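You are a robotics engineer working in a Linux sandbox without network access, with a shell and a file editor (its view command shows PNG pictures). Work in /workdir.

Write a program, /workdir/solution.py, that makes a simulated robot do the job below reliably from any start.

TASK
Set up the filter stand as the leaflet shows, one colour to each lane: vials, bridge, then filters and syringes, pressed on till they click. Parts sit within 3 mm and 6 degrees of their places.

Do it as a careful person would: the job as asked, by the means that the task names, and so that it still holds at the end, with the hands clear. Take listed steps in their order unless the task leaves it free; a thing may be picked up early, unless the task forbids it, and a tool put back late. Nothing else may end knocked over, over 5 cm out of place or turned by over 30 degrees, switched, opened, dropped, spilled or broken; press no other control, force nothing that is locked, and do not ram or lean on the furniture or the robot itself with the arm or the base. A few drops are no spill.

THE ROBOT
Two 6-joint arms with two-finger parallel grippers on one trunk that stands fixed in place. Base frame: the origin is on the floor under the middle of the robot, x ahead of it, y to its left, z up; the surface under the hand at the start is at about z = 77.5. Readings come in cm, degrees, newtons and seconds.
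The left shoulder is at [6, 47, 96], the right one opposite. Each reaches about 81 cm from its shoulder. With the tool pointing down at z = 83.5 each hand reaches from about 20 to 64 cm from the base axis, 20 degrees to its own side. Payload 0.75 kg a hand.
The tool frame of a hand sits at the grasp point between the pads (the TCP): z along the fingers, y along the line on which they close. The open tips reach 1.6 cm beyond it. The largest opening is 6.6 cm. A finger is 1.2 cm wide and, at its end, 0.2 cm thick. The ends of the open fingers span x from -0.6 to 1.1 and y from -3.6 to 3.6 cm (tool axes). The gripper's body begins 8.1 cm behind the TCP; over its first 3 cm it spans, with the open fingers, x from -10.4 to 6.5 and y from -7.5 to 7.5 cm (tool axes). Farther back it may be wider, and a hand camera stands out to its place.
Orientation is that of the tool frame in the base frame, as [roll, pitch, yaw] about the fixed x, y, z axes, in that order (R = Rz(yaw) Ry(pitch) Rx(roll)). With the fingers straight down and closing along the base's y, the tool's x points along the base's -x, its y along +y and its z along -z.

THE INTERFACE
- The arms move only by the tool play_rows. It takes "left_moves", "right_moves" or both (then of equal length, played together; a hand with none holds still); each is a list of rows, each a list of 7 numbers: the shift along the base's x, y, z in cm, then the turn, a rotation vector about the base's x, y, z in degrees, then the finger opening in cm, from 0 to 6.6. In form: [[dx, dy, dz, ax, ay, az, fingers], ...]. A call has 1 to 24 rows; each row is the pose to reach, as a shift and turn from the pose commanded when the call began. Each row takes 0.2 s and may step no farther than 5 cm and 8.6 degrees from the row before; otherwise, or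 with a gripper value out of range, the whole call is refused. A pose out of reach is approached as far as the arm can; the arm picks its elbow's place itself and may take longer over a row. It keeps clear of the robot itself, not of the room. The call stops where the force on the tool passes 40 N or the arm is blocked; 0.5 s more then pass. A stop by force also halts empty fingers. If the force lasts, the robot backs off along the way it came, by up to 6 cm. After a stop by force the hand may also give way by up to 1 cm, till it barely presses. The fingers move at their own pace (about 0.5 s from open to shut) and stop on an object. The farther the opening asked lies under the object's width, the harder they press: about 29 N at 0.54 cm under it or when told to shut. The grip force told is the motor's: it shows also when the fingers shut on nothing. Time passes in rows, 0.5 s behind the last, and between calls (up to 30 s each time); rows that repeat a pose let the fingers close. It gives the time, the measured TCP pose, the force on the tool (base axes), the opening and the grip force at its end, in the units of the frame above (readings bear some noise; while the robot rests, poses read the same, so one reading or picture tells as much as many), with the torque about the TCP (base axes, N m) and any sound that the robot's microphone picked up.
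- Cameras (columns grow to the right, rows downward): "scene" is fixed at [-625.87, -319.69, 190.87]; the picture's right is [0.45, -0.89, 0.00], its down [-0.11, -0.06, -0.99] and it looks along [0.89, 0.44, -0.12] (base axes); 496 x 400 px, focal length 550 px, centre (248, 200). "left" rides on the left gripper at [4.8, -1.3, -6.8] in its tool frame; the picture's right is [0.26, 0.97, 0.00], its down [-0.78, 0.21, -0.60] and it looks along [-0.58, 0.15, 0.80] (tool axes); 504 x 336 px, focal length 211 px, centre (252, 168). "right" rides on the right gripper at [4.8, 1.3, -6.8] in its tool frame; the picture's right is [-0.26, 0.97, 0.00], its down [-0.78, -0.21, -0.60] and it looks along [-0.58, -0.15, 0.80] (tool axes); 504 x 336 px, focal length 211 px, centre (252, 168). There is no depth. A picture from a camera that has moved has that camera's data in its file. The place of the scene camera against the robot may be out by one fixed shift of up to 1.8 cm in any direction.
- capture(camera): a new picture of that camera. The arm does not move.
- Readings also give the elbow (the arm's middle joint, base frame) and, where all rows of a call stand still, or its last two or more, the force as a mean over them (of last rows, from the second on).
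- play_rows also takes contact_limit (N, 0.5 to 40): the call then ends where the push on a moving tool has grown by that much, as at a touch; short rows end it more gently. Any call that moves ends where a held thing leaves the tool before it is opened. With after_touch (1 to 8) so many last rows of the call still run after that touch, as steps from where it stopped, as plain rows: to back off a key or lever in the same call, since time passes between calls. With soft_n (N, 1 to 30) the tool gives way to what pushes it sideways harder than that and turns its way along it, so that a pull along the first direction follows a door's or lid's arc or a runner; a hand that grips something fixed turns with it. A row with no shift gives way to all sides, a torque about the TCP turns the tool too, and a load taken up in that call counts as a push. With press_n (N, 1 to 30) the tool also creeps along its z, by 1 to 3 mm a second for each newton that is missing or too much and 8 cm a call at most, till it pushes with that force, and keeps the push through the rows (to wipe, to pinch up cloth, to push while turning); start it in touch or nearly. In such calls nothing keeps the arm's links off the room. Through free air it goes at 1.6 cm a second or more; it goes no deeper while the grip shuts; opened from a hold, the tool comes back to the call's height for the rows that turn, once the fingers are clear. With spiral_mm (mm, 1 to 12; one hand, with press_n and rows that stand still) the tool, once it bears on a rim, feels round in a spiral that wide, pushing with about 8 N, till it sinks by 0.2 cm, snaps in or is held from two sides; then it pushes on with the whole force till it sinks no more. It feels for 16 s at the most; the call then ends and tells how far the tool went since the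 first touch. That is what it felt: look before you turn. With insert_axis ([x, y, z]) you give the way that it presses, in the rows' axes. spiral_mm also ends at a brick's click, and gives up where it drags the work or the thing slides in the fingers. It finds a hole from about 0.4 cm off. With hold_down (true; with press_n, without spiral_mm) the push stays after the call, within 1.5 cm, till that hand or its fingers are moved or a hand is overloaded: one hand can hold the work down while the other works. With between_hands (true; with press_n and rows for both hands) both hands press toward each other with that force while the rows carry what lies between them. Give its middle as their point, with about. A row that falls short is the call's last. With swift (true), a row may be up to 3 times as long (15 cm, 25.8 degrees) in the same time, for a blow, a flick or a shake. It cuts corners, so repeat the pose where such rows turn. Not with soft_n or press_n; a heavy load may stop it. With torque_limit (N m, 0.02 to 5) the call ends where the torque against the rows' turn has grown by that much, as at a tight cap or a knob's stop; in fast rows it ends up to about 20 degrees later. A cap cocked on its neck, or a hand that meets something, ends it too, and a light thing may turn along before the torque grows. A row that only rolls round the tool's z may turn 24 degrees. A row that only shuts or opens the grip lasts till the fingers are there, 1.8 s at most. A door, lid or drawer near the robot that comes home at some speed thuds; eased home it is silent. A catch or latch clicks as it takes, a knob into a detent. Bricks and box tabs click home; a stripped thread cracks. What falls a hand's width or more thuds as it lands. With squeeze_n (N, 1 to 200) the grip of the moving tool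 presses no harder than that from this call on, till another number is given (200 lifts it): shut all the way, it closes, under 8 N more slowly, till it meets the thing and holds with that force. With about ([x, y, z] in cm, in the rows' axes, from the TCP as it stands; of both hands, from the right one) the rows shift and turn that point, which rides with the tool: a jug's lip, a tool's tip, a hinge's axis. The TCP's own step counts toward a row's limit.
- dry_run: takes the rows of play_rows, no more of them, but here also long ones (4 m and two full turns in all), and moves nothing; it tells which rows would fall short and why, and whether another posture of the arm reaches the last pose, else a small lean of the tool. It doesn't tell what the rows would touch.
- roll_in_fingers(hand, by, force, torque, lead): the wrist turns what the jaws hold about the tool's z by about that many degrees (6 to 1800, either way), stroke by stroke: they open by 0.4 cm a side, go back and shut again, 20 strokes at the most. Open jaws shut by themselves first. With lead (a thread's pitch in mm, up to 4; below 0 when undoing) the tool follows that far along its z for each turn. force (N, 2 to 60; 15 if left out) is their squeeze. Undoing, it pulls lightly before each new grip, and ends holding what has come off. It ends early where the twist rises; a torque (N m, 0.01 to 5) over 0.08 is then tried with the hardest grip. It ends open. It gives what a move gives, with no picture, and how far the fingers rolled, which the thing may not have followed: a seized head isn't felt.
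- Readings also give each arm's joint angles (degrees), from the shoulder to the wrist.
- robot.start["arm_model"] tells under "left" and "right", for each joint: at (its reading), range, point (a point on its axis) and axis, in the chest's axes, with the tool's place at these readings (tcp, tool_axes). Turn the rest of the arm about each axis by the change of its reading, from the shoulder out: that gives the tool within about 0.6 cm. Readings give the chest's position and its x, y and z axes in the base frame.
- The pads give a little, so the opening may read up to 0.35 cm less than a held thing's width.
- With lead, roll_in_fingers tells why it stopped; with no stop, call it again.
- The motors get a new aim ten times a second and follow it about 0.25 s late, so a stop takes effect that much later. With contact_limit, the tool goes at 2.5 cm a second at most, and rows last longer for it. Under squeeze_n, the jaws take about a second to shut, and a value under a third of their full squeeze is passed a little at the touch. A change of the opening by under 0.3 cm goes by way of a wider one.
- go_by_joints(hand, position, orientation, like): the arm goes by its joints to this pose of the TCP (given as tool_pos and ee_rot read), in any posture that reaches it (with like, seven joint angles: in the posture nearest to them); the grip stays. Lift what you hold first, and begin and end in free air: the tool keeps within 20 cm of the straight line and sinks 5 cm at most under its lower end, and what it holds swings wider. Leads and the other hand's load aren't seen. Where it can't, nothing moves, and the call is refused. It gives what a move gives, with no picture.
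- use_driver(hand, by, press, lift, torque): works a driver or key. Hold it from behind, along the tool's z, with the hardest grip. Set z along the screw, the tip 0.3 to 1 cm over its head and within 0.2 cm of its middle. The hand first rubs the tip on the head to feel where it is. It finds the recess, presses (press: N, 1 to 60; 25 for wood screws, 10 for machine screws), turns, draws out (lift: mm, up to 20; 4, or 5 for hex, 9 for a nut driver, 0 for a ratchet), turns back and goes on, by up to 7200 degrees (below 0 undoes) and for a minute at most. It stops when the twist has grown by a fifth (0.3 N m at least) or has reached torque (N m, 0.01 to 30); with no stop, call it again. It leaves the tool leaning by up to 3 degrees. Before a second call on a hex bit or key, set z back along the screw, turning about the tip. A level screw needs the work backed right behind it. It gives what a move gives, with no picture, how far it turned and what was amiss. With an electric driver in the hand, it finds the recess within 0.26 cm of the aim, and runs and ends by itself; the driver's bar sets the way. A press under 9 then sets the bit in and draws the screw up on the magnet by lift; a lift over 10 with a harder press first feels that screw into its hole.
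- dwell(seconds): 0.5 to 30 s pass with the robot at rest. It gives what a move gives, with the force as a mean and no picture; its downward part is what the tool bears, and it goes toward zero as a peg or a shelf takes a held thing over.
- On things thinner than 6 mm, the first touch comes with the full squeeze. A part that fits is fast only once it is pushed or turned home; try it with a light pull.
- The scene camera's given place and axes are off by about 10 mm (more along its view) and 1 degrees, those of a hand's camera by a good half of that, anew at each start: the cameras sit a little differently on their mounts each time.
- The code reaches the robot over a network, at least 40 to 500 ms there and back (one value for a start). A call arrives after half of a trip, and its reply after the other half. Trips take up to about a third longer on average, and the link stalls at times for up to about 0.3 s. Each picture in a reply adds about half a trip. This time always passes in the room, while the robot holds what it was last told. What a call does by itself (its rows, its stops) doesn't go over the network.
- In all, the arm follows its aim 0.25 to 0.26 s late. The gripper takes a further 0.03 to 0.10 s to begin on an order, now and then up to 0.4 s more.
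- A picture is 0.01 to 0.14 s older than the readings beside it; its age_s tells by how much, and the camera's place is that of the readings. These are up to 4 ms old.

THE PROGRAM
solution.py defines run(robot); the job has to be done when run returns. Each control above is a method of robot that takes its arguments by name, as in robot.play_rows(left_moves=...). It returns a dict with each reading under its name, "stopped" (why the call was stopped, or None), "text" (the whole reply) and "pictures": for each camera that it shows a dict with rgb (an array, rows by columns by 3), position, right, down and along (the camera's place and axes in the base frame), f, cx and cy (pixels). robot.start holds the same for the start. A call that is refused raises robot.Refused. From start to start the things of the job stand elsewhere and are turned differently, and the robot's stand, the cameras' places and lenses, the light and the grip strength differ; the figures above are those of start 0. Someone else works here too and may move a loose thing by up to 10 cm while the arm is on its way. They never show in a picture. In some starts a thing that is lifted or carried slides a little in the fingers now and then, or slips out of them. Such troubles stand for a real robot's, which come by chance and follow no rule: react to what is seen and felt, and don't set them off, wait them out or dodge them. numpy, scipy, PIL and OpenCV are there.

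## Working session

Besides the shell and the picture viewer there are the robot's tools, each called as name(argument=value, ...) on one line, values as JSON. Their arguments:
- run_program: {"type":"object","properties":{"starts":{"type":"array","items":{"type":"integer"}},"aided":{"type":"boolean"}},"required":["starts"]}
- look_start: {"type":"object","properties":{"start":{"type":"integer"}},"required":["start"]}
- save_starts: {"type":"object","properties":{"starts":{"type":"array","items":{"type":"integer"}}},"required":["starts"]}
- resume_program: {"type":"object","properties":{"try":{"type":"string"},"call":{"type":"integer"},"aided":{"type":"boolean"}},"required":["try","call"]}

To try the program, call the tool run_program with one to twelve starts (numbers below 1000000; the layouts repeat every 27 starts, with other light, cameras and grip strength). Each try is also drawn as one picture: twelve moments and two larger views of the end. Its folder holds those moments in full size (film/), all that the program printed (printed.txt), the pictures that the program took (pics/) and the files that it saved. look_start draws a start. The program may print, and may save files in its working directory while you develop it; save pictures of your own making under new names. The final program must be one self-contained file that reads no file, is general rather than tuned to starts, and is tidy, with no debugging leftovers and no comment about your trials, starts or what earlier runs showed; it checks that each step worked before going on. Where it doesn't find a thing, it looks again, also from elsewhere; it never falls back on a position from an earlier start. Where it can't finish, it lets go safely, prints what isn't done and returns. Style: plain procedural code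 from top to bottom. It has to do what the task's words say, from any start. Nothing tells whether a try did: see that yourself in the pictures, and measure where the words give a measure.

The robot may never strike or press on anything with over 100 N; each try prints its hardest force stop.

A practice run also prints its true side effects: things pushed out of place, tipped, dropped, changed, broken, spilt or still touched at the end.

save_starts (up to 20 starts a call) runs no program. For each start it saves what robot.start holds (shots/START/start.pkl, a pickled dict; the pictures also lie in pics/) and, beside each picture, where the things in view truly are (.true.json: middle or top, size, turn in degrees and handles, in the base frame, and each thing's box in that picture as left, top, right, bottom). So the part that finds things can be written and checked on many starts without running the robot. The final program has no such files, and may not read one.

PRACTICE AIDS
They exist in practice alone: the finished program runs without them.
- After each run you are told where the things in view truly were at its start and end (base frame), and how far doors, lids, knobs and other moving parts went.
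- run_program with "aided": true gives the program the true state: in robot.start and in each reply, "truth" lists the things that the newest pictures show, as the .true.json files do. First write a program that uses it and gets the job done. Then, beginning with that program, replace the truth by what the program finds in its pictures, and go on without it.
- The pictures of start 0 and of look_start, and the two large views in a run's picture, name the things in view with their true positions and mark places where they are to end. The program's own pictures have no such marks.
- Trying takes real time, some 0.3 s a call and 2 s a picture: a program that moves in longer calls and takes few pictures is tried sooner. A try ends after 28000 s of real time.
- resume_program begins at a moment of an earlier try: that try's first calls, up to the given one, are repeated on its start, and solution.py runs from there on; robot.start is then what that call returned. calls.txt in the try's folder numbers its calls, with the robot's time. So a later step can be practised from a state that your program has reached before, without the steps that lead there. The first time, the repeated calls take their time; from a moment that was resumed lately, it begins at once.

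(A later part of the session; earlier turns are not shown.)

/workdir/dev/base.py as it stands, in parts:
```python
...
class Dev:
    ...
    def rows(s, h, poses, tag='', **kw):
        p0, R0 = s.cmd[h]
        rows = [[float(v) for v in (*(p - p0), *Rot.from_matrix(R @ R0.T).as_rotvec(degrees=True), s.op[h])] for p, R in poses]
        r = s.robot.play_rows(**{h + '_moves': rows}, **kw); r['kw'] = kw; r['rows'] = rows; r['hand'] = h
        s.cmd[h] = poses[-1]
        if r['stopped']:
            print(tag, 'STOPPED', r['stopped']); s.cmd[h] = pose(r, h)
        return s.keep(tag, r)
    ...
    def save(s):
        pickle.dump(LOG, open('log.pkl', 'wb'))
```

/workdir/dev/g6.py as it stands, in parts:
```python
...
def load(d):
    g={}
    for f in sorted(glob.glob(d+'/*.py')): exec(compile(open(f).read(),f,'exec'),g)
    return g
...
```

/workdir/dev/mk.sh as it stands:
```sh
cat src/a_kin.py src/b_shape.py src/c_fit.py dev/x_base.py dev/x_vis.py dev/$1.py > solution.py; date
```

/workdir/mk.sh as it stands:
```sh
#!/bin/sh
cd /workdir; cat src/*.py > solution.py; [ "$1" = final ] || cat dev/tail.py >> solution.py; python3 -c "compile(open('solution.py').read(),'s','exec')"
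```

run_program(starts=[365,366,367,368,369,370,371,373,374,375,377,378])

```text
start 365: the program ran to its end; ended at 700 s after 410 calls; force stops 0; side effects: none; picture: runs/066_start365/film.png
truly, at the start (base frame, cm): filter stand middle [56.0, -0.2, 82.5], turned -82.0 degrees; port bridge middle [34.2, -3.1, 79.3], turned -110.0 degrees; collecting vial middle [40.0, 17.1, 80.3], turned -27.0 degrees; collecting vial middle [39.6, 34.7, 80.3], turned 49.0 degrees; collecting vial middle [46.2, 18.6, 80.3], turned 80.0 degrees; collecting vial middle [53.7, 40.3, 80.3], turned -23.0 degrees; disc filter middle [34.5, -26.7, 79.9], turned -107.0 degrees; sample syringe middle [54.5, -37.3, 84.4], turned -97.0 degrees; disc filter middle [31.5, -36.6, 79.9], turned -107.0 degrees; sample syringe middle [55.1, -32.1, 84.4], turned -97.0 degrees; disc filter middle [35.9, -21.7, 79.9], turned -107.0 degrees; sample syringe middle [56.3, -21.8, 84.4], turned -97.0 degrees; disc filter middle [33.0, -31.7, 79.9], turned -107.0 degrees; sample syringe middle [55.7, -27.0, 84.4], turned -97.0 degrees; filter block middle [33.7, -29.2, 78.5], turned -107.0 degrees; syringe block middle [55.5, -29.5, 79.9], turned -97.0 degrees
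truly, at the end (base frame, cm): filter stand middle [55.9, -0.2, 82.5], turned -82.0 degrees; port bridge middle [55.9, -0.3, 86.4], turned -82.0 degrees; collecting vial middle [54.8, 7.2, 81.0], turned -177.0 degrees; collecting vial middle [55.5, 2.3, 81.0], turned 128.0 degrees; collecting vial middle [56.3, -2.7, 81.0], turned -174.0 degrees; collecting vial middle [57.0, -7.6, 81.0], turned 27.0 degrees; disc filter middle [54.8, 7.2, 88.9], turned -8.0 degrees; sample syringe middle [54.8, 7.2, 95.7], turned -38.0 degrees; disc filter middle [55.6, 2.2, 88.9], turned -151.0 degrees; sample syringe middle [55.6, 2.2, 95.7], turned -46.0 degrees; disc filter middle [56.3, -2.7, 88.9], turned 24.0 degrees; sample syringe middle [56.3, -2.7, 95.7], turned -38.0 degrees; disc filter middle [57.0, -7.7, 88.9], turned -8.0 degrees; sample syringe middle [57.0, -7.7, 95.7], turned -6.0 degrees; filter block middle [33.6, -29.2, 78.5], turned -107.0 degrees; syringe block middle [55.5, -29.5, 79.9], turned -97.0 degrees
The filter stand is set up.

start 366: the program ran to its end; ended at 767 s after 472 calls; force stops 0; side effects: none; picture: runs/066_start366/film.png
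truly, at the start (base frame, cm): filter stand middle [57.1, -2.7, 82.5], turned 70.0 degrees; port bridge middle [40.0, 3.0, 79.3], turned 77.0 degrees; collecting vial middle [54.1, 16.3, 80.3], turned 119.0 degrees; collecting vial middle [32.3, 26.0, 80.3], turned -14.0 degrees; collecting vial middle [31.2, 33.0, 80.3], turned 81.0 degrees; collecting vial middle [31.3, 14.1, 80.3], turned -179.0 degrees; disc filter middle [42.8, -27.6, 79.9], turned -95.0 degrees; sample syringe middle [60.1, -38.7, 84.4], turned -84.0 degrees; disc filter middle [41.8, -38.0, 79.9], turned -95.0 degrees; sample syringe middle [59.6, -33.5, 84.4], turned -84.0 degrees; disc filter middle [43.3, -22.4, 79.9], turned -95.0 degrees; sample syringe middle [58.5, -23.2, 84.4], turned -84.0 degrees; disc filter middle [42.3, -32.8, 79.9], turned -95.0 degrees; sample syringe middle [59.0, -28.4, 84.4], turned -84.0 degrees; filter block middle [42.5, -30.2, 78.5], turned -95.0 degrees; syringe block middle [59.3, -30.9, 79.9], turned -84.0 degrees
truly, at the end (base frame, cm): filter stand middle [57.1, -2.7, 82.5], turned 70.0 degrees; port bridge middle [57.1, -2.8, 86.4], turned 70.0 degrees; collecting vial middle [54.6, -9.8, 81.0], turned 57.0 degrees; collecting vial middle [56.2, -5.1, 81.0], turned -108.0 degrees; collecting vial middle [57.9, -0.3, 81.0], turned -172.0 degrees; collecting vial middle [59.7, 4.3, 81.0], turned 128.0 degrees; disc filter middle [54.5, -9.8, 88.9], turned 171.0 degrees; sample syringe middle [54.5, -9.8, 95.7], turned 28.0 degrees; disc filter middle [56.2, -5.1, 88.9], turned 3.0 degrees; sample syringe middle [56.2, -5.1, 95.7], turned 6.0 degrees; disc filter middle [57.9, -0.4, 88.9], turned 11.0 degrees; sample syringe middle [57.9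, -0.4, 95.7], turned -49.0 degrees; disc filter middle [59.7, 4.3, 88.9], turned -13.0 degrees; sample syringe middle [59.7, 4.3, 95.7], turned -42.0 degrees; filter block middle [42.4, -30.2, 78.5], turned -95.0 degrees; vial tray middle [49.0, 27.0, 78.1], turned -90.0 degrees
The filter stand is set up.

start 367: the program ran to its end; ended at 792 s after 422 calls; force stops 0; side effects: none; picture: runs/066_start367/film.png
truly, at the start (base frame, cm): filter stand middle [54.6, -0.9, 82.5], turned 100.0 degrees; port bridge middle [42.6, -3.8, 79.3], turned 97.0 degrees; collecting vial middle [32.1, 16.6, 80.3], turned 29.0 degrees; collecting vial middle [45.8, 34.6, 80.3], turned -57.0 degrees; collecting vial middle [57.0, 19.2, 80.7], turned 27.0 degrees; disc filter middle [49.2, -31.5, 79.9], turned -108.0 degrees; sample syringe middle [68.4, -36.7, 84.4], turned -77.0 degrees; disc filter middle [46.0, -41.4, 79.9], turned -108.0 degrees; sample syringe middle [67.2, -31.7, 84.4], turned -77.0 degrees; disc filter middle [50.7, -26.5, 79.9], turned -108.0 degrees; sample syringe middle [64.8, -21.6, 84.4], turned -77.0 degrees; disc filter middle [47.6, -36.5, 79.9], turned -108.0 degrees; sample syringe middle [66.0, -26.6, 84.4], turned -77.0 degrees; vial tray middle [54.3, 23.9, 78.1], turned -89.0 degrees; filter block middle [48.4, -34.0, 78.5], turned -108.0 degrees
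truly, at the end (base frame, cm): filter stand middle [54.6, -0.9, 82.5], turned 100.0 degrees; port bridge middle [54.7, -0.9, 86.4], turned 100.0 degrees; collecting vial middle [56.0, -8.3, 81.0], turned -135.0 degrees; collecting vial middle [55.0, -3.3, 81.0], turned -27.0 degrees; collecting vial middle [54.2, 1.5, 81.0], turned -178.0 degrees; collecting vial middle [53.4, 6.5, 81.0], turned -13.0 degrees; disc filter middle [56.0, -8.3, 88.9], turned -12.0 degrees; sample syringe middle [56.0, -8.3, 95.7], turned -29.0 degrees; disc filter middle [55.1, -3.4, 88.9], turned 20.0 degrees; sample syringe middle [55.1, -3.4, 95.7], turned -45.0 degrees; disc filter middle [54.2, 1.5, 88.9], turned 29.0 degrees; sample syringe middle [54.2, 1.5, 95.7], turned -108.0 degrees; disc filter middle [53.3, 6.5, 88.9], turned 3.0 degrees; sample syringe middle [53.3, 6.5, 95.7], turned -85.0 degrees; filter block middle [48.3, -34.0, 78.5], turned -108.0 degrees
The filter stand is set up.

start 368: the program ran to its end; ended at 726 s after 464 calls; force stops 0; side effects: none; picture: runs/066_start368/film.png
truly, at the start (base frame, cm): filter stand middle [49.9, 22.7, 82.5], turned 93.0 degrees; port bridge middle [35.7, 23.3, 79.3], turned -81.0 degrees; collecting vial middle [27.7, 36.4, 80.3], turned -50.0 degrees; collecting vial middle [62.9, 16.7, 80.3], turned 13.0 degrees; collecting vial middle [39.9, 42.7, 80.3], turned -43.0 degrees; disc filter middle [36.7, -6.1, 79.9], turned -83.0 degrees; sample syringe middle [58.1, -14.0, 84.4], turned -61.0 degrees; disc filter middle [37.9, -16.5, 79.9], turned -83.0 degrees; sample syringe middle [55.6, -9.5, 84.4], turned -61.0 degrees; disc filter middle [36.0, -1.0, 79.9], turned -83.0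 degrees; disc filter middle [37.3, -11.3, 79.9], turned -83.0 degrees; sample syringe middle [53.0, -4.9, 84.4], turned -61.0 degrees; filter block middle [37.0, -8.7, 78.5], turned -83.0 degrees; syringe block middle [54.3, -7.2, 79.9], turned -61.0 degrees; monitor middle [49.4, -41.6, 95.5], turned -102.0 degrees
truly, at the end (base frame, cm): filter stand middle [49.8, 22.7, 82.5], turned 93.0 degrees; port bridge middle [49.8, 22.7, 86.4], turned 93.0 degrees; collecting vial middle [49.6, 25.1, 81.0], turned -48.0 degrees; collecting vial middle [49.3, 30.1, 81.0], turned -116.0 degrees; disc filter middle [50.3, 15.2, 88.9], turned -74.0 degrees; sample syringe middle [50.3, 15.2, 95.7], turned -3.0 degrees; disc filter middle [50.0, 20.2, 88.9], turned 29.0 degrees; sample syringe middle [50.0, 20.2, 95.7], turned 27.0 degrees; disc filter middle [49.7, 25.2, 88.9], turned -50.0 degrees; sample syringe middle [49.7, 25.2, 95.7], turned 4.0 degrees; disc filter middle [49.4, 30.2, 88.9], turned 38.0 degrees; sample syringe middle [49.4, 30.2, 95.7], turned -154.0 degrees; monitor middle [49.4, -41.6, 95.5], turned -102.0 degrees; filter block middle [36.9, -8.7, 78.5], turned -84.0 degrees
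The filter stand is set up.

start 369: the program ran to its end; ended at 641 s after 427 calls; force stops 0; side effects: none; picture: runs/066_start369/film.png
truly, at the start (base frame, cm): filter stand middle [43.9, 25.8, 82.5], turned -85.0 degrees; port bridge middle [31.9, 40.4, 79.3], turned -90.0 degrees; collecting vial middle [57.4, 22.6, 80.3], turned -86.0 degrees; collecting vial middle [55.8, 31.2, 80.3], turned 34.0 degrees; collecting vial middle [32.0, 19.5, 80.3], turned -45.0 degrees; collecting vial middle [61.2, 33.5, 80.3], turned -75.0 degrees; disc filter middle [33.4, -5.3, 79.9], turned -73.0 degrees; sample syringe middle [53.2, -11.8, 84.4], turned -70.0 degrees; disc filter middle [36.4, -15.3, 79.9], turned -73.0 degrees; sample syringe middle [51.3, -6.9, 84.4], turned -70.0 degrees; disc filter middle [31.8, -0.3, 79.9], turned -73.0 degrees; sample syringe middle [47.7, 2.8, 84.4], turned -70.0 degrees; disc filter middle [34.9, -10.3, 79.9], turned -73.0 degrees; sample syringe middle [49.5, -2.0, 84.4], turned -70.0 degrees; filter block middle [34.1, -7.8, 78.5], turned -73.0 degrees; syringe block middle [50.4, -4.5, 79.9], turned -70.0 degrees
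truly, at the end (base frame, cm): filter stand middle [43.9, 25.9, 82.5], turned -85.0 degrees; port bridge middle [43.8, 25.9, 86.4], turned -84.0 degrees; collecting vial middle [44.1, 23.3, 81.0], turned 97.0 degrees; collecting vial middle [44.6, 18.4, 81.0], turned -172.0 degrees; disc filter middle [43.1, 33.3, 88.9], turned -50.0 degrees; sample syringe middle [43.1, 33.3, 95.7], turned -150.0 degrees; disc filter middle [43.6, 28.4, 88.9], turned 46.0 degrees; sample syringe middle [43.6, 28.4, 95.7], turned -176.0 degrees; disc filter middle [44.1, 23.4, 88.9], turned 134.0 degrees; sample syringe middle [44.1, 23.4, 95.7], turned 1.0 degrees; disc filter middle [44.5, 18.4, 88.9], turned -73.0 degrees; sample syringe middle [44.5, 18.4, 95.7], turned -6.0 degrees; monitor middle [49.4, -41.6, 95.5], turned -102.0 degrees; filter block middle [34.2, -7.8, 78.5], turned -73.0 degrees; vial tray middle [44.0, 52.0, 78.1], turned -90.0 degrees
The filter stand is set up.

start 370: the program ran to its end; ended at 727 s after 426 calls; force stops 0; side effects: none; picture: runs/066_start370/film.png
truly, at the start (base frame, cm): filter stand middle [52.4, -5.6, 82.5], turned 97.0 degrees; port bridge middle [40.2, -3.9, 79.3], turned 78.0 degrees; collecting vial middle [65.0, 1.7, 80.3], turned -98.0 degrees; collecting vial middle [35.3, 12.3, 80.3], turned -163.0 degrees; collecting vial middle [37.3, 18.2, 80.3], turned 40.0 degrees; collecting vial middle [61.0, 13.3, 80.3], turned -93.0 degrees; disc filter middle [42.1, -36.2, 79.9], turned -97.0 degrees; sample syringe middle [54.5, -43.7, 84.4], turned -121.0 degrees; disc filter middle [40.8, -46.5, 79.9], turned -97.0 degrees; sample syringe middle [57.2, -39.2, 84.4], turned -121.0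 degrees; disc filter middle [42.8, -31.0, 79.9], turned -97.0 degrees; sample syringe middle [62.5, -30.3, 84.4], turned -121.0 degrees; disc filter middle [41.4, -41.3, 79.9], turned -97.0 degrees; sample syringe middle [59.8, -34.8, 84.4], turned -121.0 degrees; filter block middle [41.8, -38.8, 78.5], turned -97.0 degrees; monitor middle [54.4, -71.6, 95.5], turned -102.0 degrees
truly, at the end (base frame, cm): filter stand middle [52.4, -5.6, 82.5], turned 97.0 degrees; port bridge middle [52.4, -5.6, 86.4], turned 97.0 degrees; collecting vial middle [53.3, -13.1, 81.0], turned -141.0 degrees; collecting vial middle [52.8, -8.0, 81.0], turned 155.0 degrees; collecting vial middle [52.2, -3.1, 81.0], turned -107.0 degrees; collecting vial middle [51.6, 1.9, 81.0], turned -144.0 degrees; disc filter middle [53.3, -13.1, 88.9], turned 4.0 degrees; sample syringe middle [53.3, -13.1, 95.7], turned -44.0 degrees; disc filter middle [52.7, -8.1, 88.9], turned 92.0 degrees; sample syringe middle [52.7, -8.1, 95.7], turned -124.0 degrees; disc filter middle [52.1, -3.1, 88.9], turned -172.0 degrees; sample syringe middle [52.1, -3.1, 95.7], turned -156.0 degrees; disc filter middle [51.5, 1.8, 88.9], turned 12.0 degrees; sample syringe middle [51.5, 1.8, 95.7], turned -92.0 degrees; filter block middle [41.9, -38.8, 78.5], turned -97.0 degrees; vial tray middle [49.0, 22.0, 78.1], turned -90.0 degrees
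The filter stand is set up.

start 371: the program ran to its end; ended at 673 s after 411 calls; force stops 0; side effects: none; picture: runs/066_start371/film.png
truly, at the start (base frame, cm): filter stand middle [41.9, -5.3, 82.5], turned -98.0 degrees; port bridge middle [28.0, 1.3, 79.3], turned -78.0 degrees; collecting vial middle [58.6, -9.5, 80.3], turned -83.0 degrees; collecting vial middle [47.3, 20.0, 80.7], turned -138.0 degrees; collecting vial middle [56.1, 18.4, 80.3], turned 70.0 degrees; collecting vial middle [31.9, 23.9, 80.3], turned -66.0 degrees; disc filter middle [30.5, -37.6, 79.9], turned -114.0 degrees; sample syringe middle [54.9, -46.6, 84.4], turned -63.0 degrees; disc filter middle [26.3, -47.1, 79.9], turned -114.0 degrees; sample syringe middle [52.6, -41.9, 84.4], turned -63.0 degrees; disc filter middle [32.5, -32.8, 79.9], turned -114.0 degrees; sample syringe middle [47.8, -32.7, 84.4], turned -63.0 degrees; disc filter middle [28.4, -42.3, 79.9], turned -114.0 degrees; sample syringe middle [50.2, -37.3, 84.4], turned -63.0 degrees; vial tray middle [44.0, 17.0, 78.1], turned -90.0 degrees; filter block middle [29.4, -39.9, 78.5], turned -114.0 degrees
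truly, at the end (base frame, cm): filter stand middle [41.9, -5.3, 82.5], turned -98.0 degrees; port bridge middle [41.9, -5.3, 86.4], turned -98.0 degrees; collecting vial middle [42.9, 2.1, 81.0], turned -47.0 degrees; collecting vial middle [42.2, -2.9, 81.0], turned -177.0 degrees; collecting vial middle [41.5, -7.7, 81.0], turned -47.0 degrees; collecting vial middle [40.9, -12.8, 81.0], turned 8.0 degrees; disc filter middle [42.9, 2.2, 88.9], turned 10.0 degrees; sample syringe middle [42.9, 2.2, 95.7], turned 19.0 degrees; disc filter middle [42.2, -2.8, 88.9], turned 26.0 degrees; sample syringe middle [42.2, -2.8, 95.7], turned 11.0 degrees; disc filter middle [41.5, -7.7, 88.9], turned -175.0 degrees; sample syringe middle [41.5, -7.7, 95.7], turned 164.0 degrees; disc filter middle [40.9, -12.7, 88.9], turned 1.0 degrees; sample syringe middle [40.9, -12.7, 95.7], turned 171.0 degrees; filter block middle [29.4, -40.0, 78.5], turned -114.0 degrees; vial tray middle [44.0, 17.0, 78.1], turned -90.0 degrees
The filter stand is set up.

start 373: the program ran to its end; ended at 756 s after 406 calls; force stops 0; side effects: none; picture: runs/066_start373/film.png
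truly, at the start (base frame, cm): filter stand middle [51.5, -2.0, 82.5], turned 164.0 degrees; port bridge middle [30.9, 5.3, 79.3], turned -88.0 degrees; collecting vial middle [58.6, 19.3, 80.3], turned 16.0 degrees; collecting vial middle [31.8, 22.7, 80.3], turned 97.0 degrees; collecting vial middle [51.9, 26.2, 80.7], turned 12.0 degrees; collecting vial middle [60.5, 25.4, 80.3], turned 164.0 degrees; disc filter middle [40.0, -25.1, 79.9], turned -108.0 degrees; sample syringe middle [56.1, -33.9, 84.4], turned -87.0 degrees; disc filter middle [36.8, -34.9, 79.9], turned -108.0 degrees; sample syringe middle [55.8, -28.7, 84.4], turned -87.0 degrees; disc filter middle [41.6, -20.1, 79.9], turned -108.0 degrees; sample syringe middle [55.3, -18.4, 84.4], turned -87.0 degrees; disc filter middle [38.4, -30.0, 79.9], turned -108.0 degrees; sample syringe middle [55.5, -23.5, 84.4], turned -87.0 degrees; vial tray middle [46.5, 26.2, 78.1], turned -97.0 degrees; filter block middle [39.2, -27.5, 78.5], turned -108.0 degrees
truly, at the end (base frame, cm): filter stand middle [51.5, -2.0, 82.5], turned 164.0 degrees; port bridge middle [51.4, -1.9, 86.4], turned 164.0 degrees; collecting vial middle [58.7, -4.0, 81.0], turned 56.0 degrees; collecting vial middle [53.9, -2.6, 81.0], turned -151.0 degrees; collecting vial middle [49.1, -1.2, 81.0], turned 56.0 degrees; collecting vial middle [44.2, 0.0, 81.0], turned 179.0 degrees; disc filter middle [58.6, -4.0, 88.9], turned -14.0 degrees; sample syringe middle [58.6, -4.0, 95.7], turned 28.0 degrees; disc filter middle [53.8, -2.6, 88.9], turned -15.0 degrees; sample syringe middle [53.8, -2.6, 95.7], turned 32.0 degrees; disc filter middle [49.0, -1.2, 88.9], turned -6.0 degrees; sample syringe middle [49.0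, -1.2, 95.7], turned -32.0 degrees; disc filter middle [44.2, 0.1, 88.9], turned -10.0 degrees; sample syringe middle [44.2, 0.1, 95.7], turned 8.0 degrees; filter block middle [39.2, -27.6, 78.5], turned -108.0 degrees; vial tray middle [46.6, 26.2, 78.1], turned -97.0 degrees
The filter stand is set up.

start 374: the program ran to its end; ended at 801 s after 410 calls; force stops 0; side effects: none; picture: runs/066_start374/film.png
truly, at the start (base frame, cm): filter stand middle [47.8, -1.9, 82.5], turned -93.0 degrees; port bridge middle [31.7, -2.7, 79.3], turned -90.0 degrees; collecting vial middle [56.5, 5.6, 80.3], turned 93.0 degrees; collecting vial middle [24.8, 10.5, 80.3], turned 43.0 degrees; collecting vial middle [31.3, 23.9, 80.3], turned 116.0 degrees; collecting vial middle [26.1, 33.5, 80.3], turned -126.0 degrees; disc filter middle [29.2, -32.5, 79.9], turned -73.0 degrees; sample syringe middle [55.1, -41.2, 84.4], turned -61.0 degrees; disc filter middle [32.2, -42.5, 79.9], turned -73.0 degrees; sample syringe middle [52.6, -36.6, 84.4], turned -61.0 degrees; disc filter middle [27.7, -27.5, 79.9], turned -73.0 degrees; sample syringe middle [47.5, -27.6, 84.4], turned -61.0 degrees; disc filter middle [30.7, -37.5, 79.9], turned -73.0 degrees; sample syringe middle [50.0, -32.1, 84.4], turned -61.0 degrees; vial tray middle [44.0, 22.0, 78.1], turned -90.0 degrees; filter block middle [30.0, -35.0, 78.5], turned -73.0 degrees
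truly, at the end (base frame, cm): filter stand middle [47.8, -1.9, 82.5], turned -93.0 degrees; port bridge middle [47.7, -1.9, 86.4], turned -93.0 degrees; collecting vial middle [48.1, 5.6, 81.0], turned 61.0 degrees; collecting vial middle [47.9, 0.6, 81.0], turned 25.0 degrees; collecting vial middle [47.6, -4.4, 81.0], turned -7.0 degrees; collecting vial middle [47.3, -9.4, 81.0], turned -71.0 degrees; disc filter middle [48.2, 5.6, 88.9], turned -171.0 degrees; sample syringe middle [48.2, 5.6, 95.7], turned 36.0 degrees; disc filter middle [47.9, 0.6, 88.9], turned 85.0 degrees; sample syringe middle [47.9, 0.6, 95.7], turned 33.0 degrees; disc filter middle [47.6, -4.4, 88.9], turned -172.0 degrees; sample syringe middle [47.6, -4.4, 95.7], turned 33.0 degrees; disc filter middle [47.3, -9.4, 88.9], turned 70.0 degrees; sample syringe middle [47.3, -9.4, 95.7], turned 98.0 degrees; filter block middle [29.9, -35.0, 78.5], turned -73.0 degrees; vial tray middle [44.0, 22.0, 78.1], turned -90.0 degrees
The filter stand is set up.

start 375: the program ran to its end; ended at 793 s after 518 calls; force stops 0; side effects: none; picture: runs/066_start375/film.png
truly, at the start (base frame, cm): filter stand middle [58.9, 21.8, 82.5], turned 87.0 degrees; port bridge middle [41.4, 20.1, 79.3], turned 92.0 degrees; collecting vial middle [30.9, 45.0, 80.3], turned 35.0 degrees; collecting vial middle [33.5, 28.9, 80.3], turned -86.0 degrees; disc filter middle [46.3, -8.3, 79.9], turned -117.0 degrees; disc filter middle [41.6, -17.6, 79.9], turned -117.0 degrees; disc filter middle [48.6, -3.7, 79.9], turned -117.0 degrees; disc filter middle [44.0, -13.0, 79.9], turned -117.0 degrees; monitor middle [54.4, -46.6, 95.5], turned -102.0 degrees
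truly, at the end (base frame, cm): filter stand middle [58.9, 21.8, 82.5], turned 87.0 degrees; port bridge middle [58.9, 21.9, 86.4], turned 87.0 degrees; collecting vial middle [58.8, 19.3, 81.0], turned -163.0 degrees; collecting vial middle [59.1, 24.4, 81.0], turned -94.0 degrees; collecting vial middle [59.2, 29.3, 81.0], turned 96.0 degrees; disc filter middle [58.5, 14.4, 88.9], turned -73.0 degrees; sample syringe middle [58.5, 14.4, 95.7], turned 51.0 degrees; disc filter middle [58.8, 19.4, 88.9], turned -122.0 degrees; sample syringe middle [58.8, 19.4, 95.7], turned -2.0 degrees; disc filter middle [59.0, 24.4, 88.9], turned -49.0 degrees; sample syringe middle [59.0, 24.4, 95.7], turned 4.0 degrees; disc filter middle [59.2, 29.4, 88.9], turned 15.0 degrees; sample syringe middle [59.2, 29.4, 95.7], turned -117.0 degrees; monitor middle [54.4, -46.6, 95.5], turned -102.0 degrees; filter block middle [45.1, -10.6, 78.5], turned -117.0 degrees; vial tray middle [49.0, 47.0, 78.1], turned -90.0 degrees
The filter stand is set up.

start 377: the program ran to its end; ended at 781 s after 465 calls; force stops 0; side effects: none; picture: runs/066_start377/film.png
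truly, at the start (base frame, cm): filter stand middle [59.0, 16.2, 82.5], turned 170.0 degrees; port bridge middle [37.8, 27.1, 79.3], turned -98.0 degrees; collecting vial middle [28.5, 42.5, 80.3], turned 147.0 degrees; collecting vial middle [48.4, 30.7, 80.3], turned -61.0 degrees; collecting vial middle [50.8, 40.1, 80.3], turned 97.0 degrees; collecting vial middle [30.8, 54.6, 80.3], turned 10.0 degrees; disc filter middle [44.5, -3.3, 79.9], turned -96.0 degrees; sample syringe middle [53.3, -13.3, 84.4], turned -91.0 degrees; disc filter middle [43.5, -13.6, 79.9], turned -96.0 degrees; sample syringe middle [53.3, -8.1, 84.4], turned -91.0 degrees; disc filter middle [45.1, 1.9, 79.9], turned -96.0 degrees; disc filter middle [44.0, -8.4, 79.9], turned -96.0 degrees; sample syringe middle [53.4, -2.9, 84.4], turned -91.0 degrees; filter block middle [44.3, -5.8, 78.5], turned -96.0 degrees; syringe block middle [53.4, -5.5, 79.9], turned -91.0 degrees; monitor middle [49.4, -41.6, 95.5], turned -102.0 degrees
truly, at the end (base frame, cm): filter stand middle [59.0, 16.2, 82.5], turned 170.0 degrees; port bridge middle [59.0, 16.3, 86.4], turned 170.0 degrees; collecting vial middle [66.4, 15.0, 81.0], turned 58.0 degrees; disc filter middle [66.4, 15.0, 88.9], turned -82.0 degrees; sample syringe middle [66.4, 15.0, 95.7], turned -153.0 degrees; disc filter middle [61.4, 15.8, 88.9], turned -11.0 degrees; sample syringe middle [61.4, 15.8, 95.7], turned -154.0 degrees; disc filter middle [56.5, 16.7, 88.9], turned -66.0 degrees; sample syringe middle [56.5, 16.7, 95.7], turned -93.0 degrees; sample syringe middle [51.6, 17.6, 95.7], turned -79.0 degrees; monitor middle [49.4, -41.6, 95.5], turned -102.0 degrees; vial tray middle [44.0, 52.0, 78.1], turned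 -90.0 degrees
The filter stand is set up.

start 378: the program ran to its end; ended at 632 s after 441 calls; force stops 0; side effects: none; picture: runs/066_start378/film.png
truly, at the start (base frame, cm): filter stand middle [59.4, 15.6, 82.5], turned 9.0 degrees; port bridge middle [27.5, 21.3, 79.3], turned 100.0 degrees; collecting vial middle [28.6, 42.9, 80.3], turned 114.0 degrees; collecting vial middle [36.0, 28.6, 80.3], turned -139.0 degrees; collecting vial middle [50.9, 30.3, 80.3], turned -89.0 degrees; collecting vial middle [31.6, 52.0, 80.3], turned -123.0 degrees; disc filter middle [32.7, -4.7, 79.9], turned -69.0 degrees; sample syringe middle [47.1, -16.1, 84.4], turned -112.0 degrees; disc filter middle [36.3, -14.4, 79.9], turned -69.0 degrees; sample syringe middle [49.1, -11.3, 84.4], turned -112.0 degrees; disc filter middle [30.9, 0.2, 79.9], turned -69.0 degrees; sample syringe middle [52.9, -1.6, 84.4], turned -112.0 degrees; disc filter middle [34.5, -9.5, 79.9], turned -69.0 degrees; sample syringe middle [51.0, -6.5, 84.4], turned -112.0 degrees; filter block middle [33.6, -7.1, 78.5], turned -69.0 degrees; syringe block middle [50.0, -8.9, 79.9], turned -112.0 degrees
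truly, at the end (base frame, cm): filter stand middle [59.4, 15.6, 82.5], turned 9.0 degrees; port bridge middle [59.5, 15.6, 86.4], turned 9.0 degrees; collecting vial middle [52.0, 14.4, 81.0], turned -100.0 degrees; collecting vial middle [56.9, 15.1, 81.0], turned 50.0 degrees; collecting vial middle [62.0, 16.0, 81.0], turned 14.0 degrees; collecting vial middle [66.8, 16.8, 81.0], turned -37.0 degrees; disc filter middle [52.1, 14.4, 88.9], turned -1.0 degrees; sample syringe middle [52.1, 14.4, 95.7], turned -35.0 degrees; disc filter middle [57.0, 15.2, 88.9], turned -10.0 degrees; sample syringe middle [57.0, 15.2, 95.7], turned -100.0 degrees; disc filter middle [61.9, 16.0, 88.9], turned -72.0 degrees; sample syringe middle [61.9, 16.0, 95.7], turned -106.0 degrees; disc filter middle [66.9, 16.8, 88.9], turned 7.0 degrees; sample syringe middle [66.9, 16.8, 95.7], turned -130.0 degrees; monitor middle [49.4, -41.6, 95.5], turned -102.0 degrees; filter block middle [33.7, -7.2, 78.5], turned -70.0 degrees
The filter stand is set up.
```

```bash
cd /workdir; ls runs/066_start377 runs/066_start377/film; head -5 runs/066_start377/calls.txt; grep -ci "snap\|pop" runs/066_start377/calls.txt; ls runs/066_start377/pics | tail -12
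```

```text
runs/066_start377:
calls.txt
film
film.png
pics
printed.txt
solution.py

runs/066_start377/film:
00_0s.png
01_37s.png
02_70s.png
03_109s.png
04_135s.png
05_196s.png
06_245s.png
07_338s.png
08_418s.png
09_575s.png
10_675s.png
11_781s.png
1 2.6 s play_rows
2 3.5 s go_by_joints
3 6.7 s play_rows
4 7.6 s go_by_joints
5 10.3 s play_rows
0
481_left.json
481_left.png
484_left.json
484_left.png
498_left.json
498_left.png
500_left.json
500_left.png
502_left.json
502_left.png
504_left.json
504_left.png
```

View /workdir/runs/066_start377/film.png

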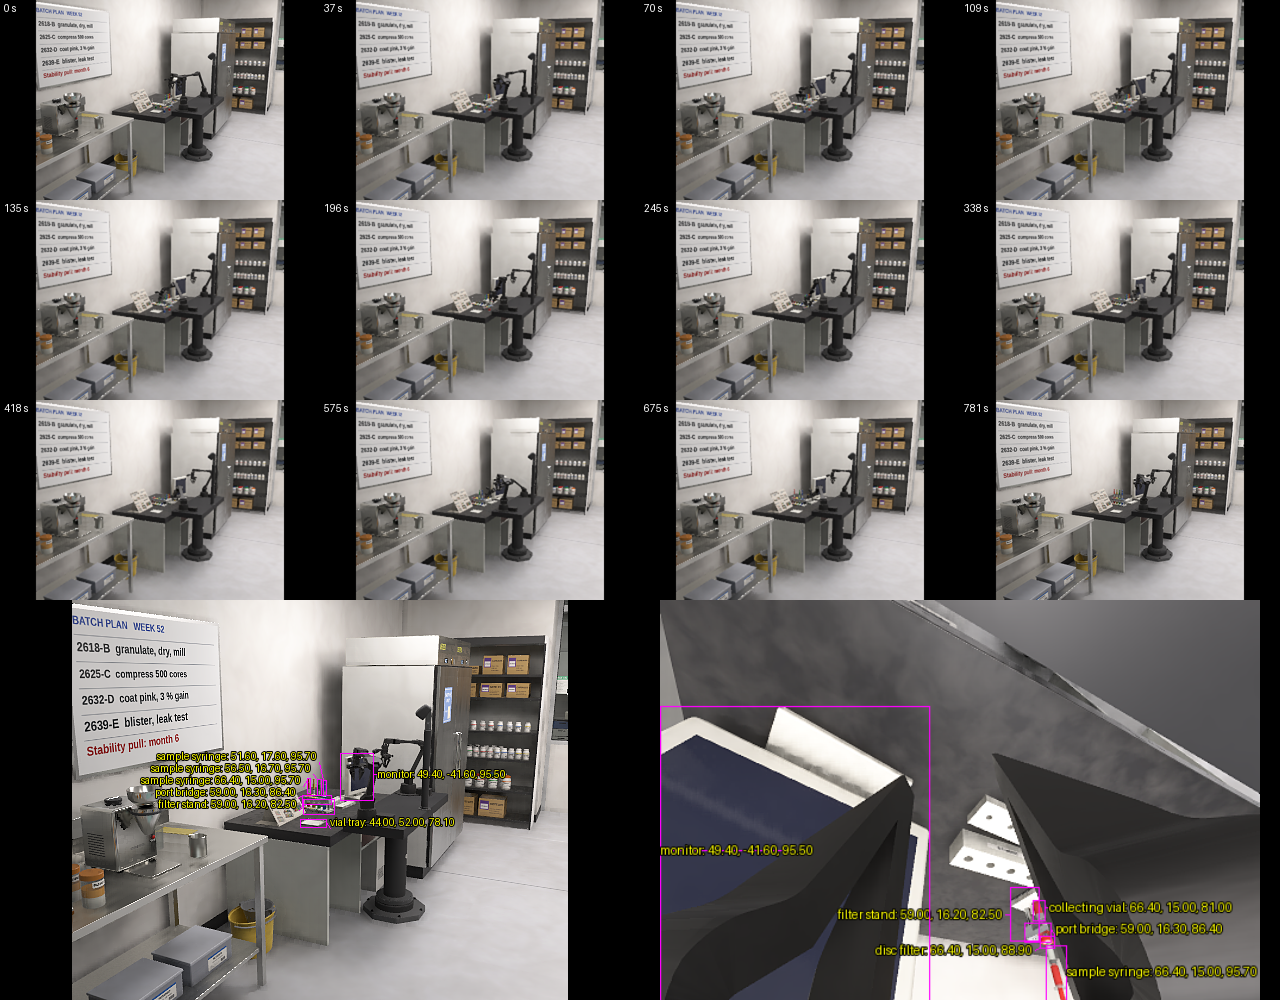

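```bash
cd /workdir && cat > dev/late.py <<'E'
import sys,glob,re,os,json
from PIL import Image,ImageDraw
import numpy as np
# late.py BATCH start:idx,idx ...   (idx counted from the end)
b=sys.argv[1]; rows=[]
for a in sys.argv[2:]:
    s,ii=a.split(':'); fs=sorted(glob.glob(f'runs/{b}_start{s}/pics/*_[lr]*.png'),key=lambda f:int(os.path.basename(f).split('_')[0]))
    rows.append([(s,fs[-int(i)]) for i in ii.split(',')])
W,H=504,336; n=max(map(len,rows))
im=Image.new('RGB',(W*n,H*len(rows)))
for r,row in enumerate(rows):
    for c,(s,f) in enumerate(row):
        p=Image.open(f).convert('RGB').resize((W,H)); ImageDraw.Draw(p).text((4,4),s+' '+os.path.basename(f),fill=(255,255,0)); im.paste(p,(c*W,r*H))
im.save('view/a.png')
E
python3 dev/late.py 066 368:1,3,7 369:1,3,7 375:1,3,7 377:1,3,7
```

```text
(no output)
```

View /workdir/view/a.png

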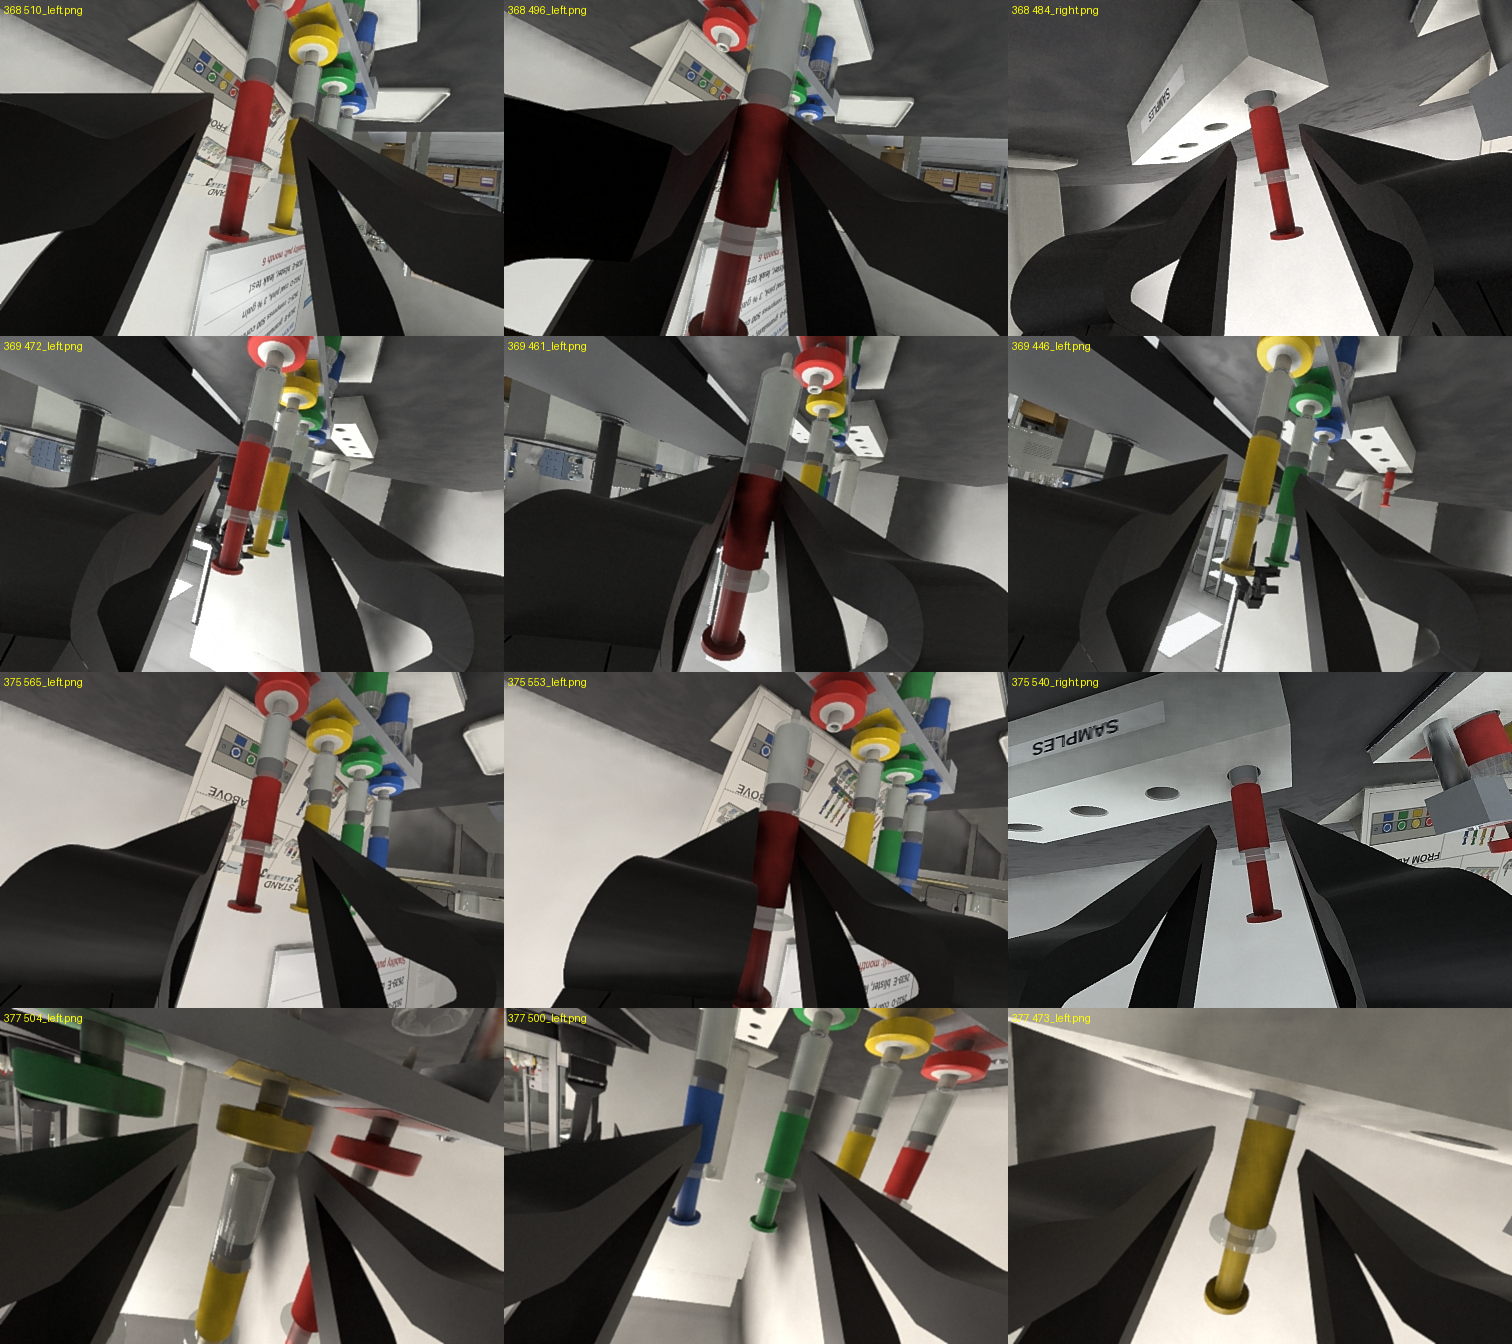

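```bash
cd /workdir && cat runs/066_start377/pics/504_left.json | head -c 600; echo; cat > dev/vrow.py <<'E'
import sys,glob,os,json
from PIL import Image,ImageDraw
import numpy as np
b=sys.argv[1]; rows=[]
for a in sys.argv[2:]:
    s,x,y,t=a.split(':'); x,y,t=float(x),float(y),np.radians(float(t))
    fs=sorted(glob.glob(f'runs/{b}_start{s}/pics/*_[lr]*.png'),key=lambda f:int(os.path.basename(f).split('_')[0]))
    P=np.array([[x+k*np.cos(t),y+k*np.sin(t),80.] for k in (-7.5,-2.5,2.5,7.5)])
    c=[]
    for i,f in enumerate(fs):
        j=json.load(open(f[:-4]+'.json')); j=j.get('camera',j) if isinstance(j.get('camera'),dict) else j
        d=P-np.array(j['position']); z=d@j['along']; u=d@j['right']/z*j['f']+j['cx']; v=d@j['down']/z*j['f']+j['cy']
        ok=(z>3)&(u>5)&(u<499)&(v>3)&(v<130)&(z<45)
        if ok.all() and i>.45*len(fs): c.append((f,u,v))
    pick=[c[int(k)] for k in np.linspace(len(c)-1,0,3)] if c else []
    print(s,len(c),len(fs)); rows.append([(s,)+p for p in pick])
W,H=504,200
im=Image.new('RGB',(W*3,H*len(rows)))
for r,row in enumerate(rows):
    for c,(s,f,u,v) in enumerate(row):
        p=Image.open(f).convert('RGB').crop((0,0,W,H)); ImageDraw.Draw(p).text((4,H-14),s+' '+os.path.basename(f),fill=(255,255,0)); im.paste(p,(c*W,r*H))
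im.save('view/a.png')
E
python3 dev/vrow.py 066 368:49.8:22.7:93 369:43.9:25.9:-85 375:58.9:21.8:87 377:59:16.2:170
```

```text
{"position": [60.71, 25.28, 89.56], "right": [0.9673, 0.0724, -0.243], "down": [0.2043, 0.3455, 0.9159], "along": [0.1502, -0.9356, 0.3194], "f": 211.1, "cx": 252.0, "cy": 168.0, "age_s": 0.038}
368 0 108
369 0 100
375 0 119
377 1 110
```

View /workdir/view/a.png

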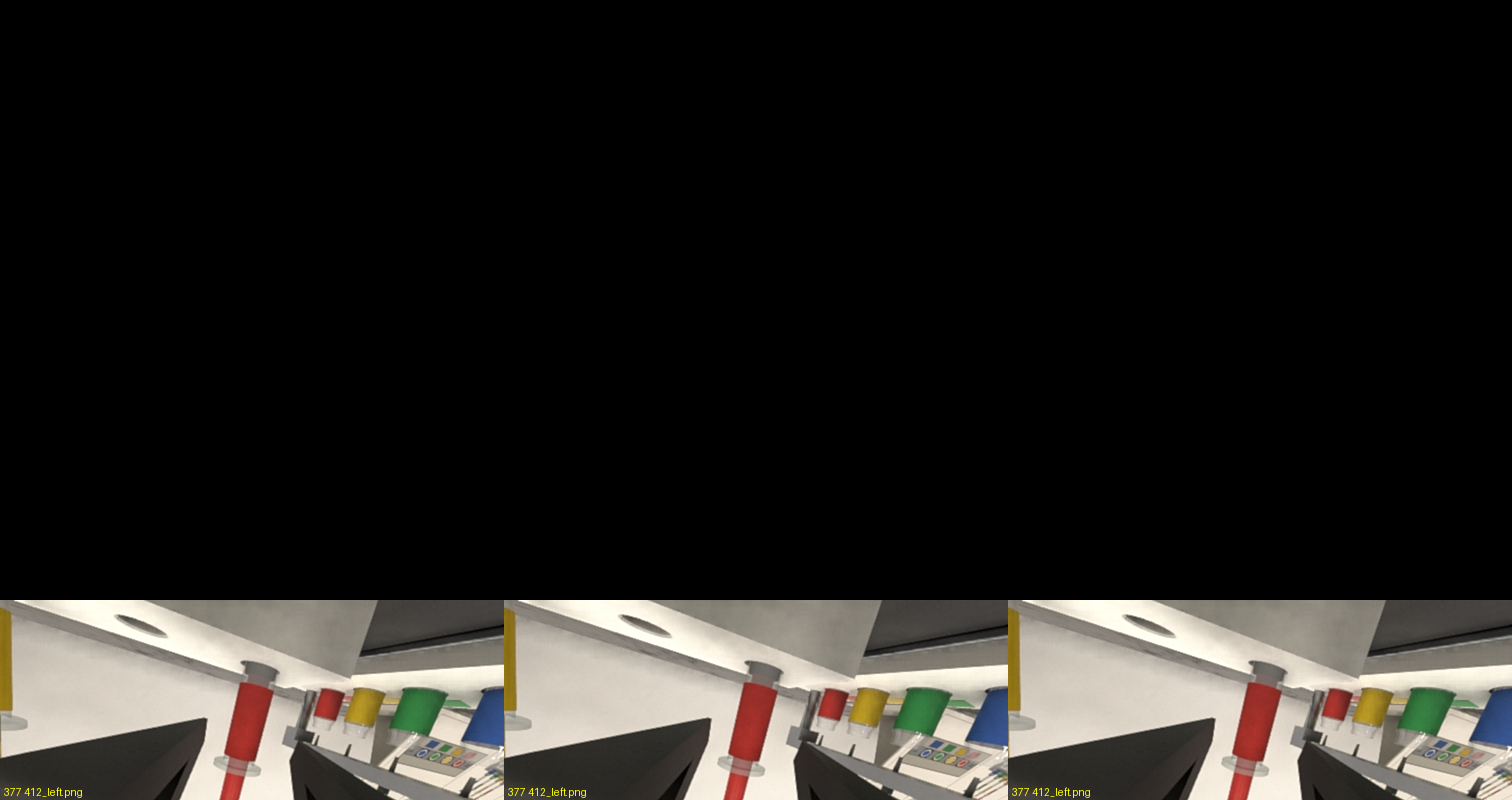

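```bash
cd /workdir && cat > dev/vone.py <<'E'
import sys,glob,os,json
from PIL import Image,ImageDraw
import numpy as np
b=sys.argv[1]; rows=[]
for a in sys.argv[2:]:
    s,x,y=a.split(':'); P=np.array([float(x),float(y),80.5])
    fs=sorted(glob.glob(f'runs/{b}_start{s}/pics/*_[lr]*.png'),key=lambda f:int(os.path.basename(f).split('_')[0]))
    c=[]
    for i,f in enumerate(fs):
        j=json.load(open(f[:-4]+'.json'))
        d=P-np.array(j['position']); z=d@j['along']; u=d@j['right']/z*j['f']+j['cx']; v=d@j['down']/z*j['f']+j['cy']
        if z>3 and 10<u<494 and 8<v<130 and z<45 and -d[2]<1.2*np.hypot(*d[:2]) and i>.3*len(fs): c.append((f,u,v))
    pick=[c[int(k)] for k in np.linspace(len(c)-1,0,3)] if c else []
    print(s,len(c),len(fs)); rows.append([(s,)+p for p in pick])
W,H=504,170
im=Image.new('RGB',(W*3,H*len(rows)))
for r,row in enumerate(rows):
    for c,(s,f,u,v) in enumerate(row):
        p=Image.open(f).convert('RGB').crop((0,0,W,H)); D=ImageDraw.Draw(p); D.text((4,H-14),s+' '+os.path.basename(f),fill=(255,255,0)); D.ellipse((u-4,v-4,u+4,v+4),outline=(255,0,255)); im.paste(p,(c*W,r*H))
im.save('view/a.png')
E
python3 dev/vone.py 066 368:50.3:15.2 368:50.0:20.2 369:43.1:33.3 369:43.6:28.4 375:58.5:14.4
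```

```text
368 13 108
368 5 108
369 21 100
369 8 100
375 9 119
```

View /workdir/view/a.png

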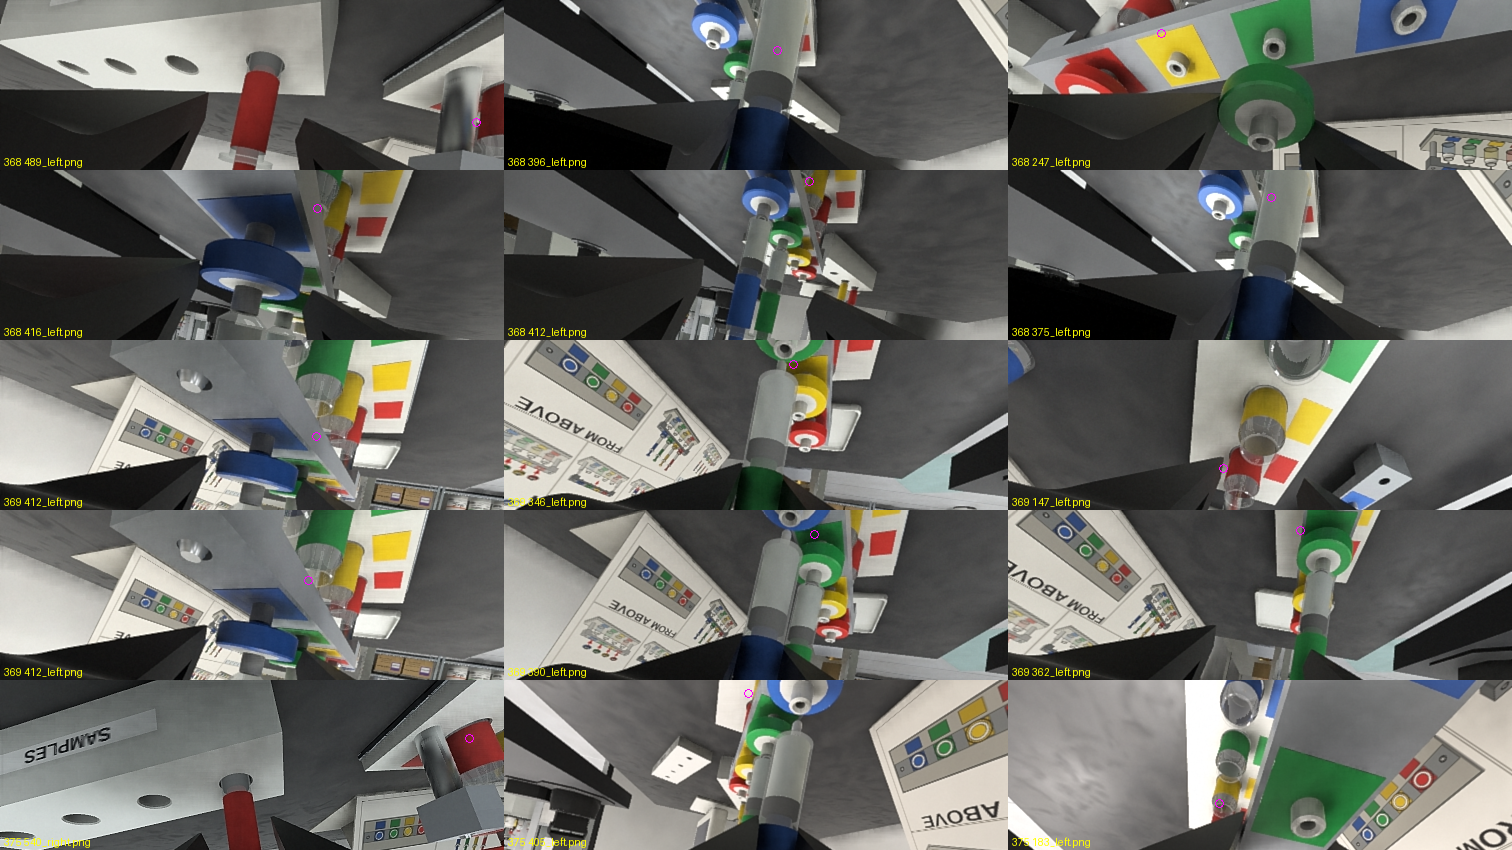

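```bash
cd /workdir && cp solution.py dev/final_066.py && ./mk.sh
```

```text
(no output)
```

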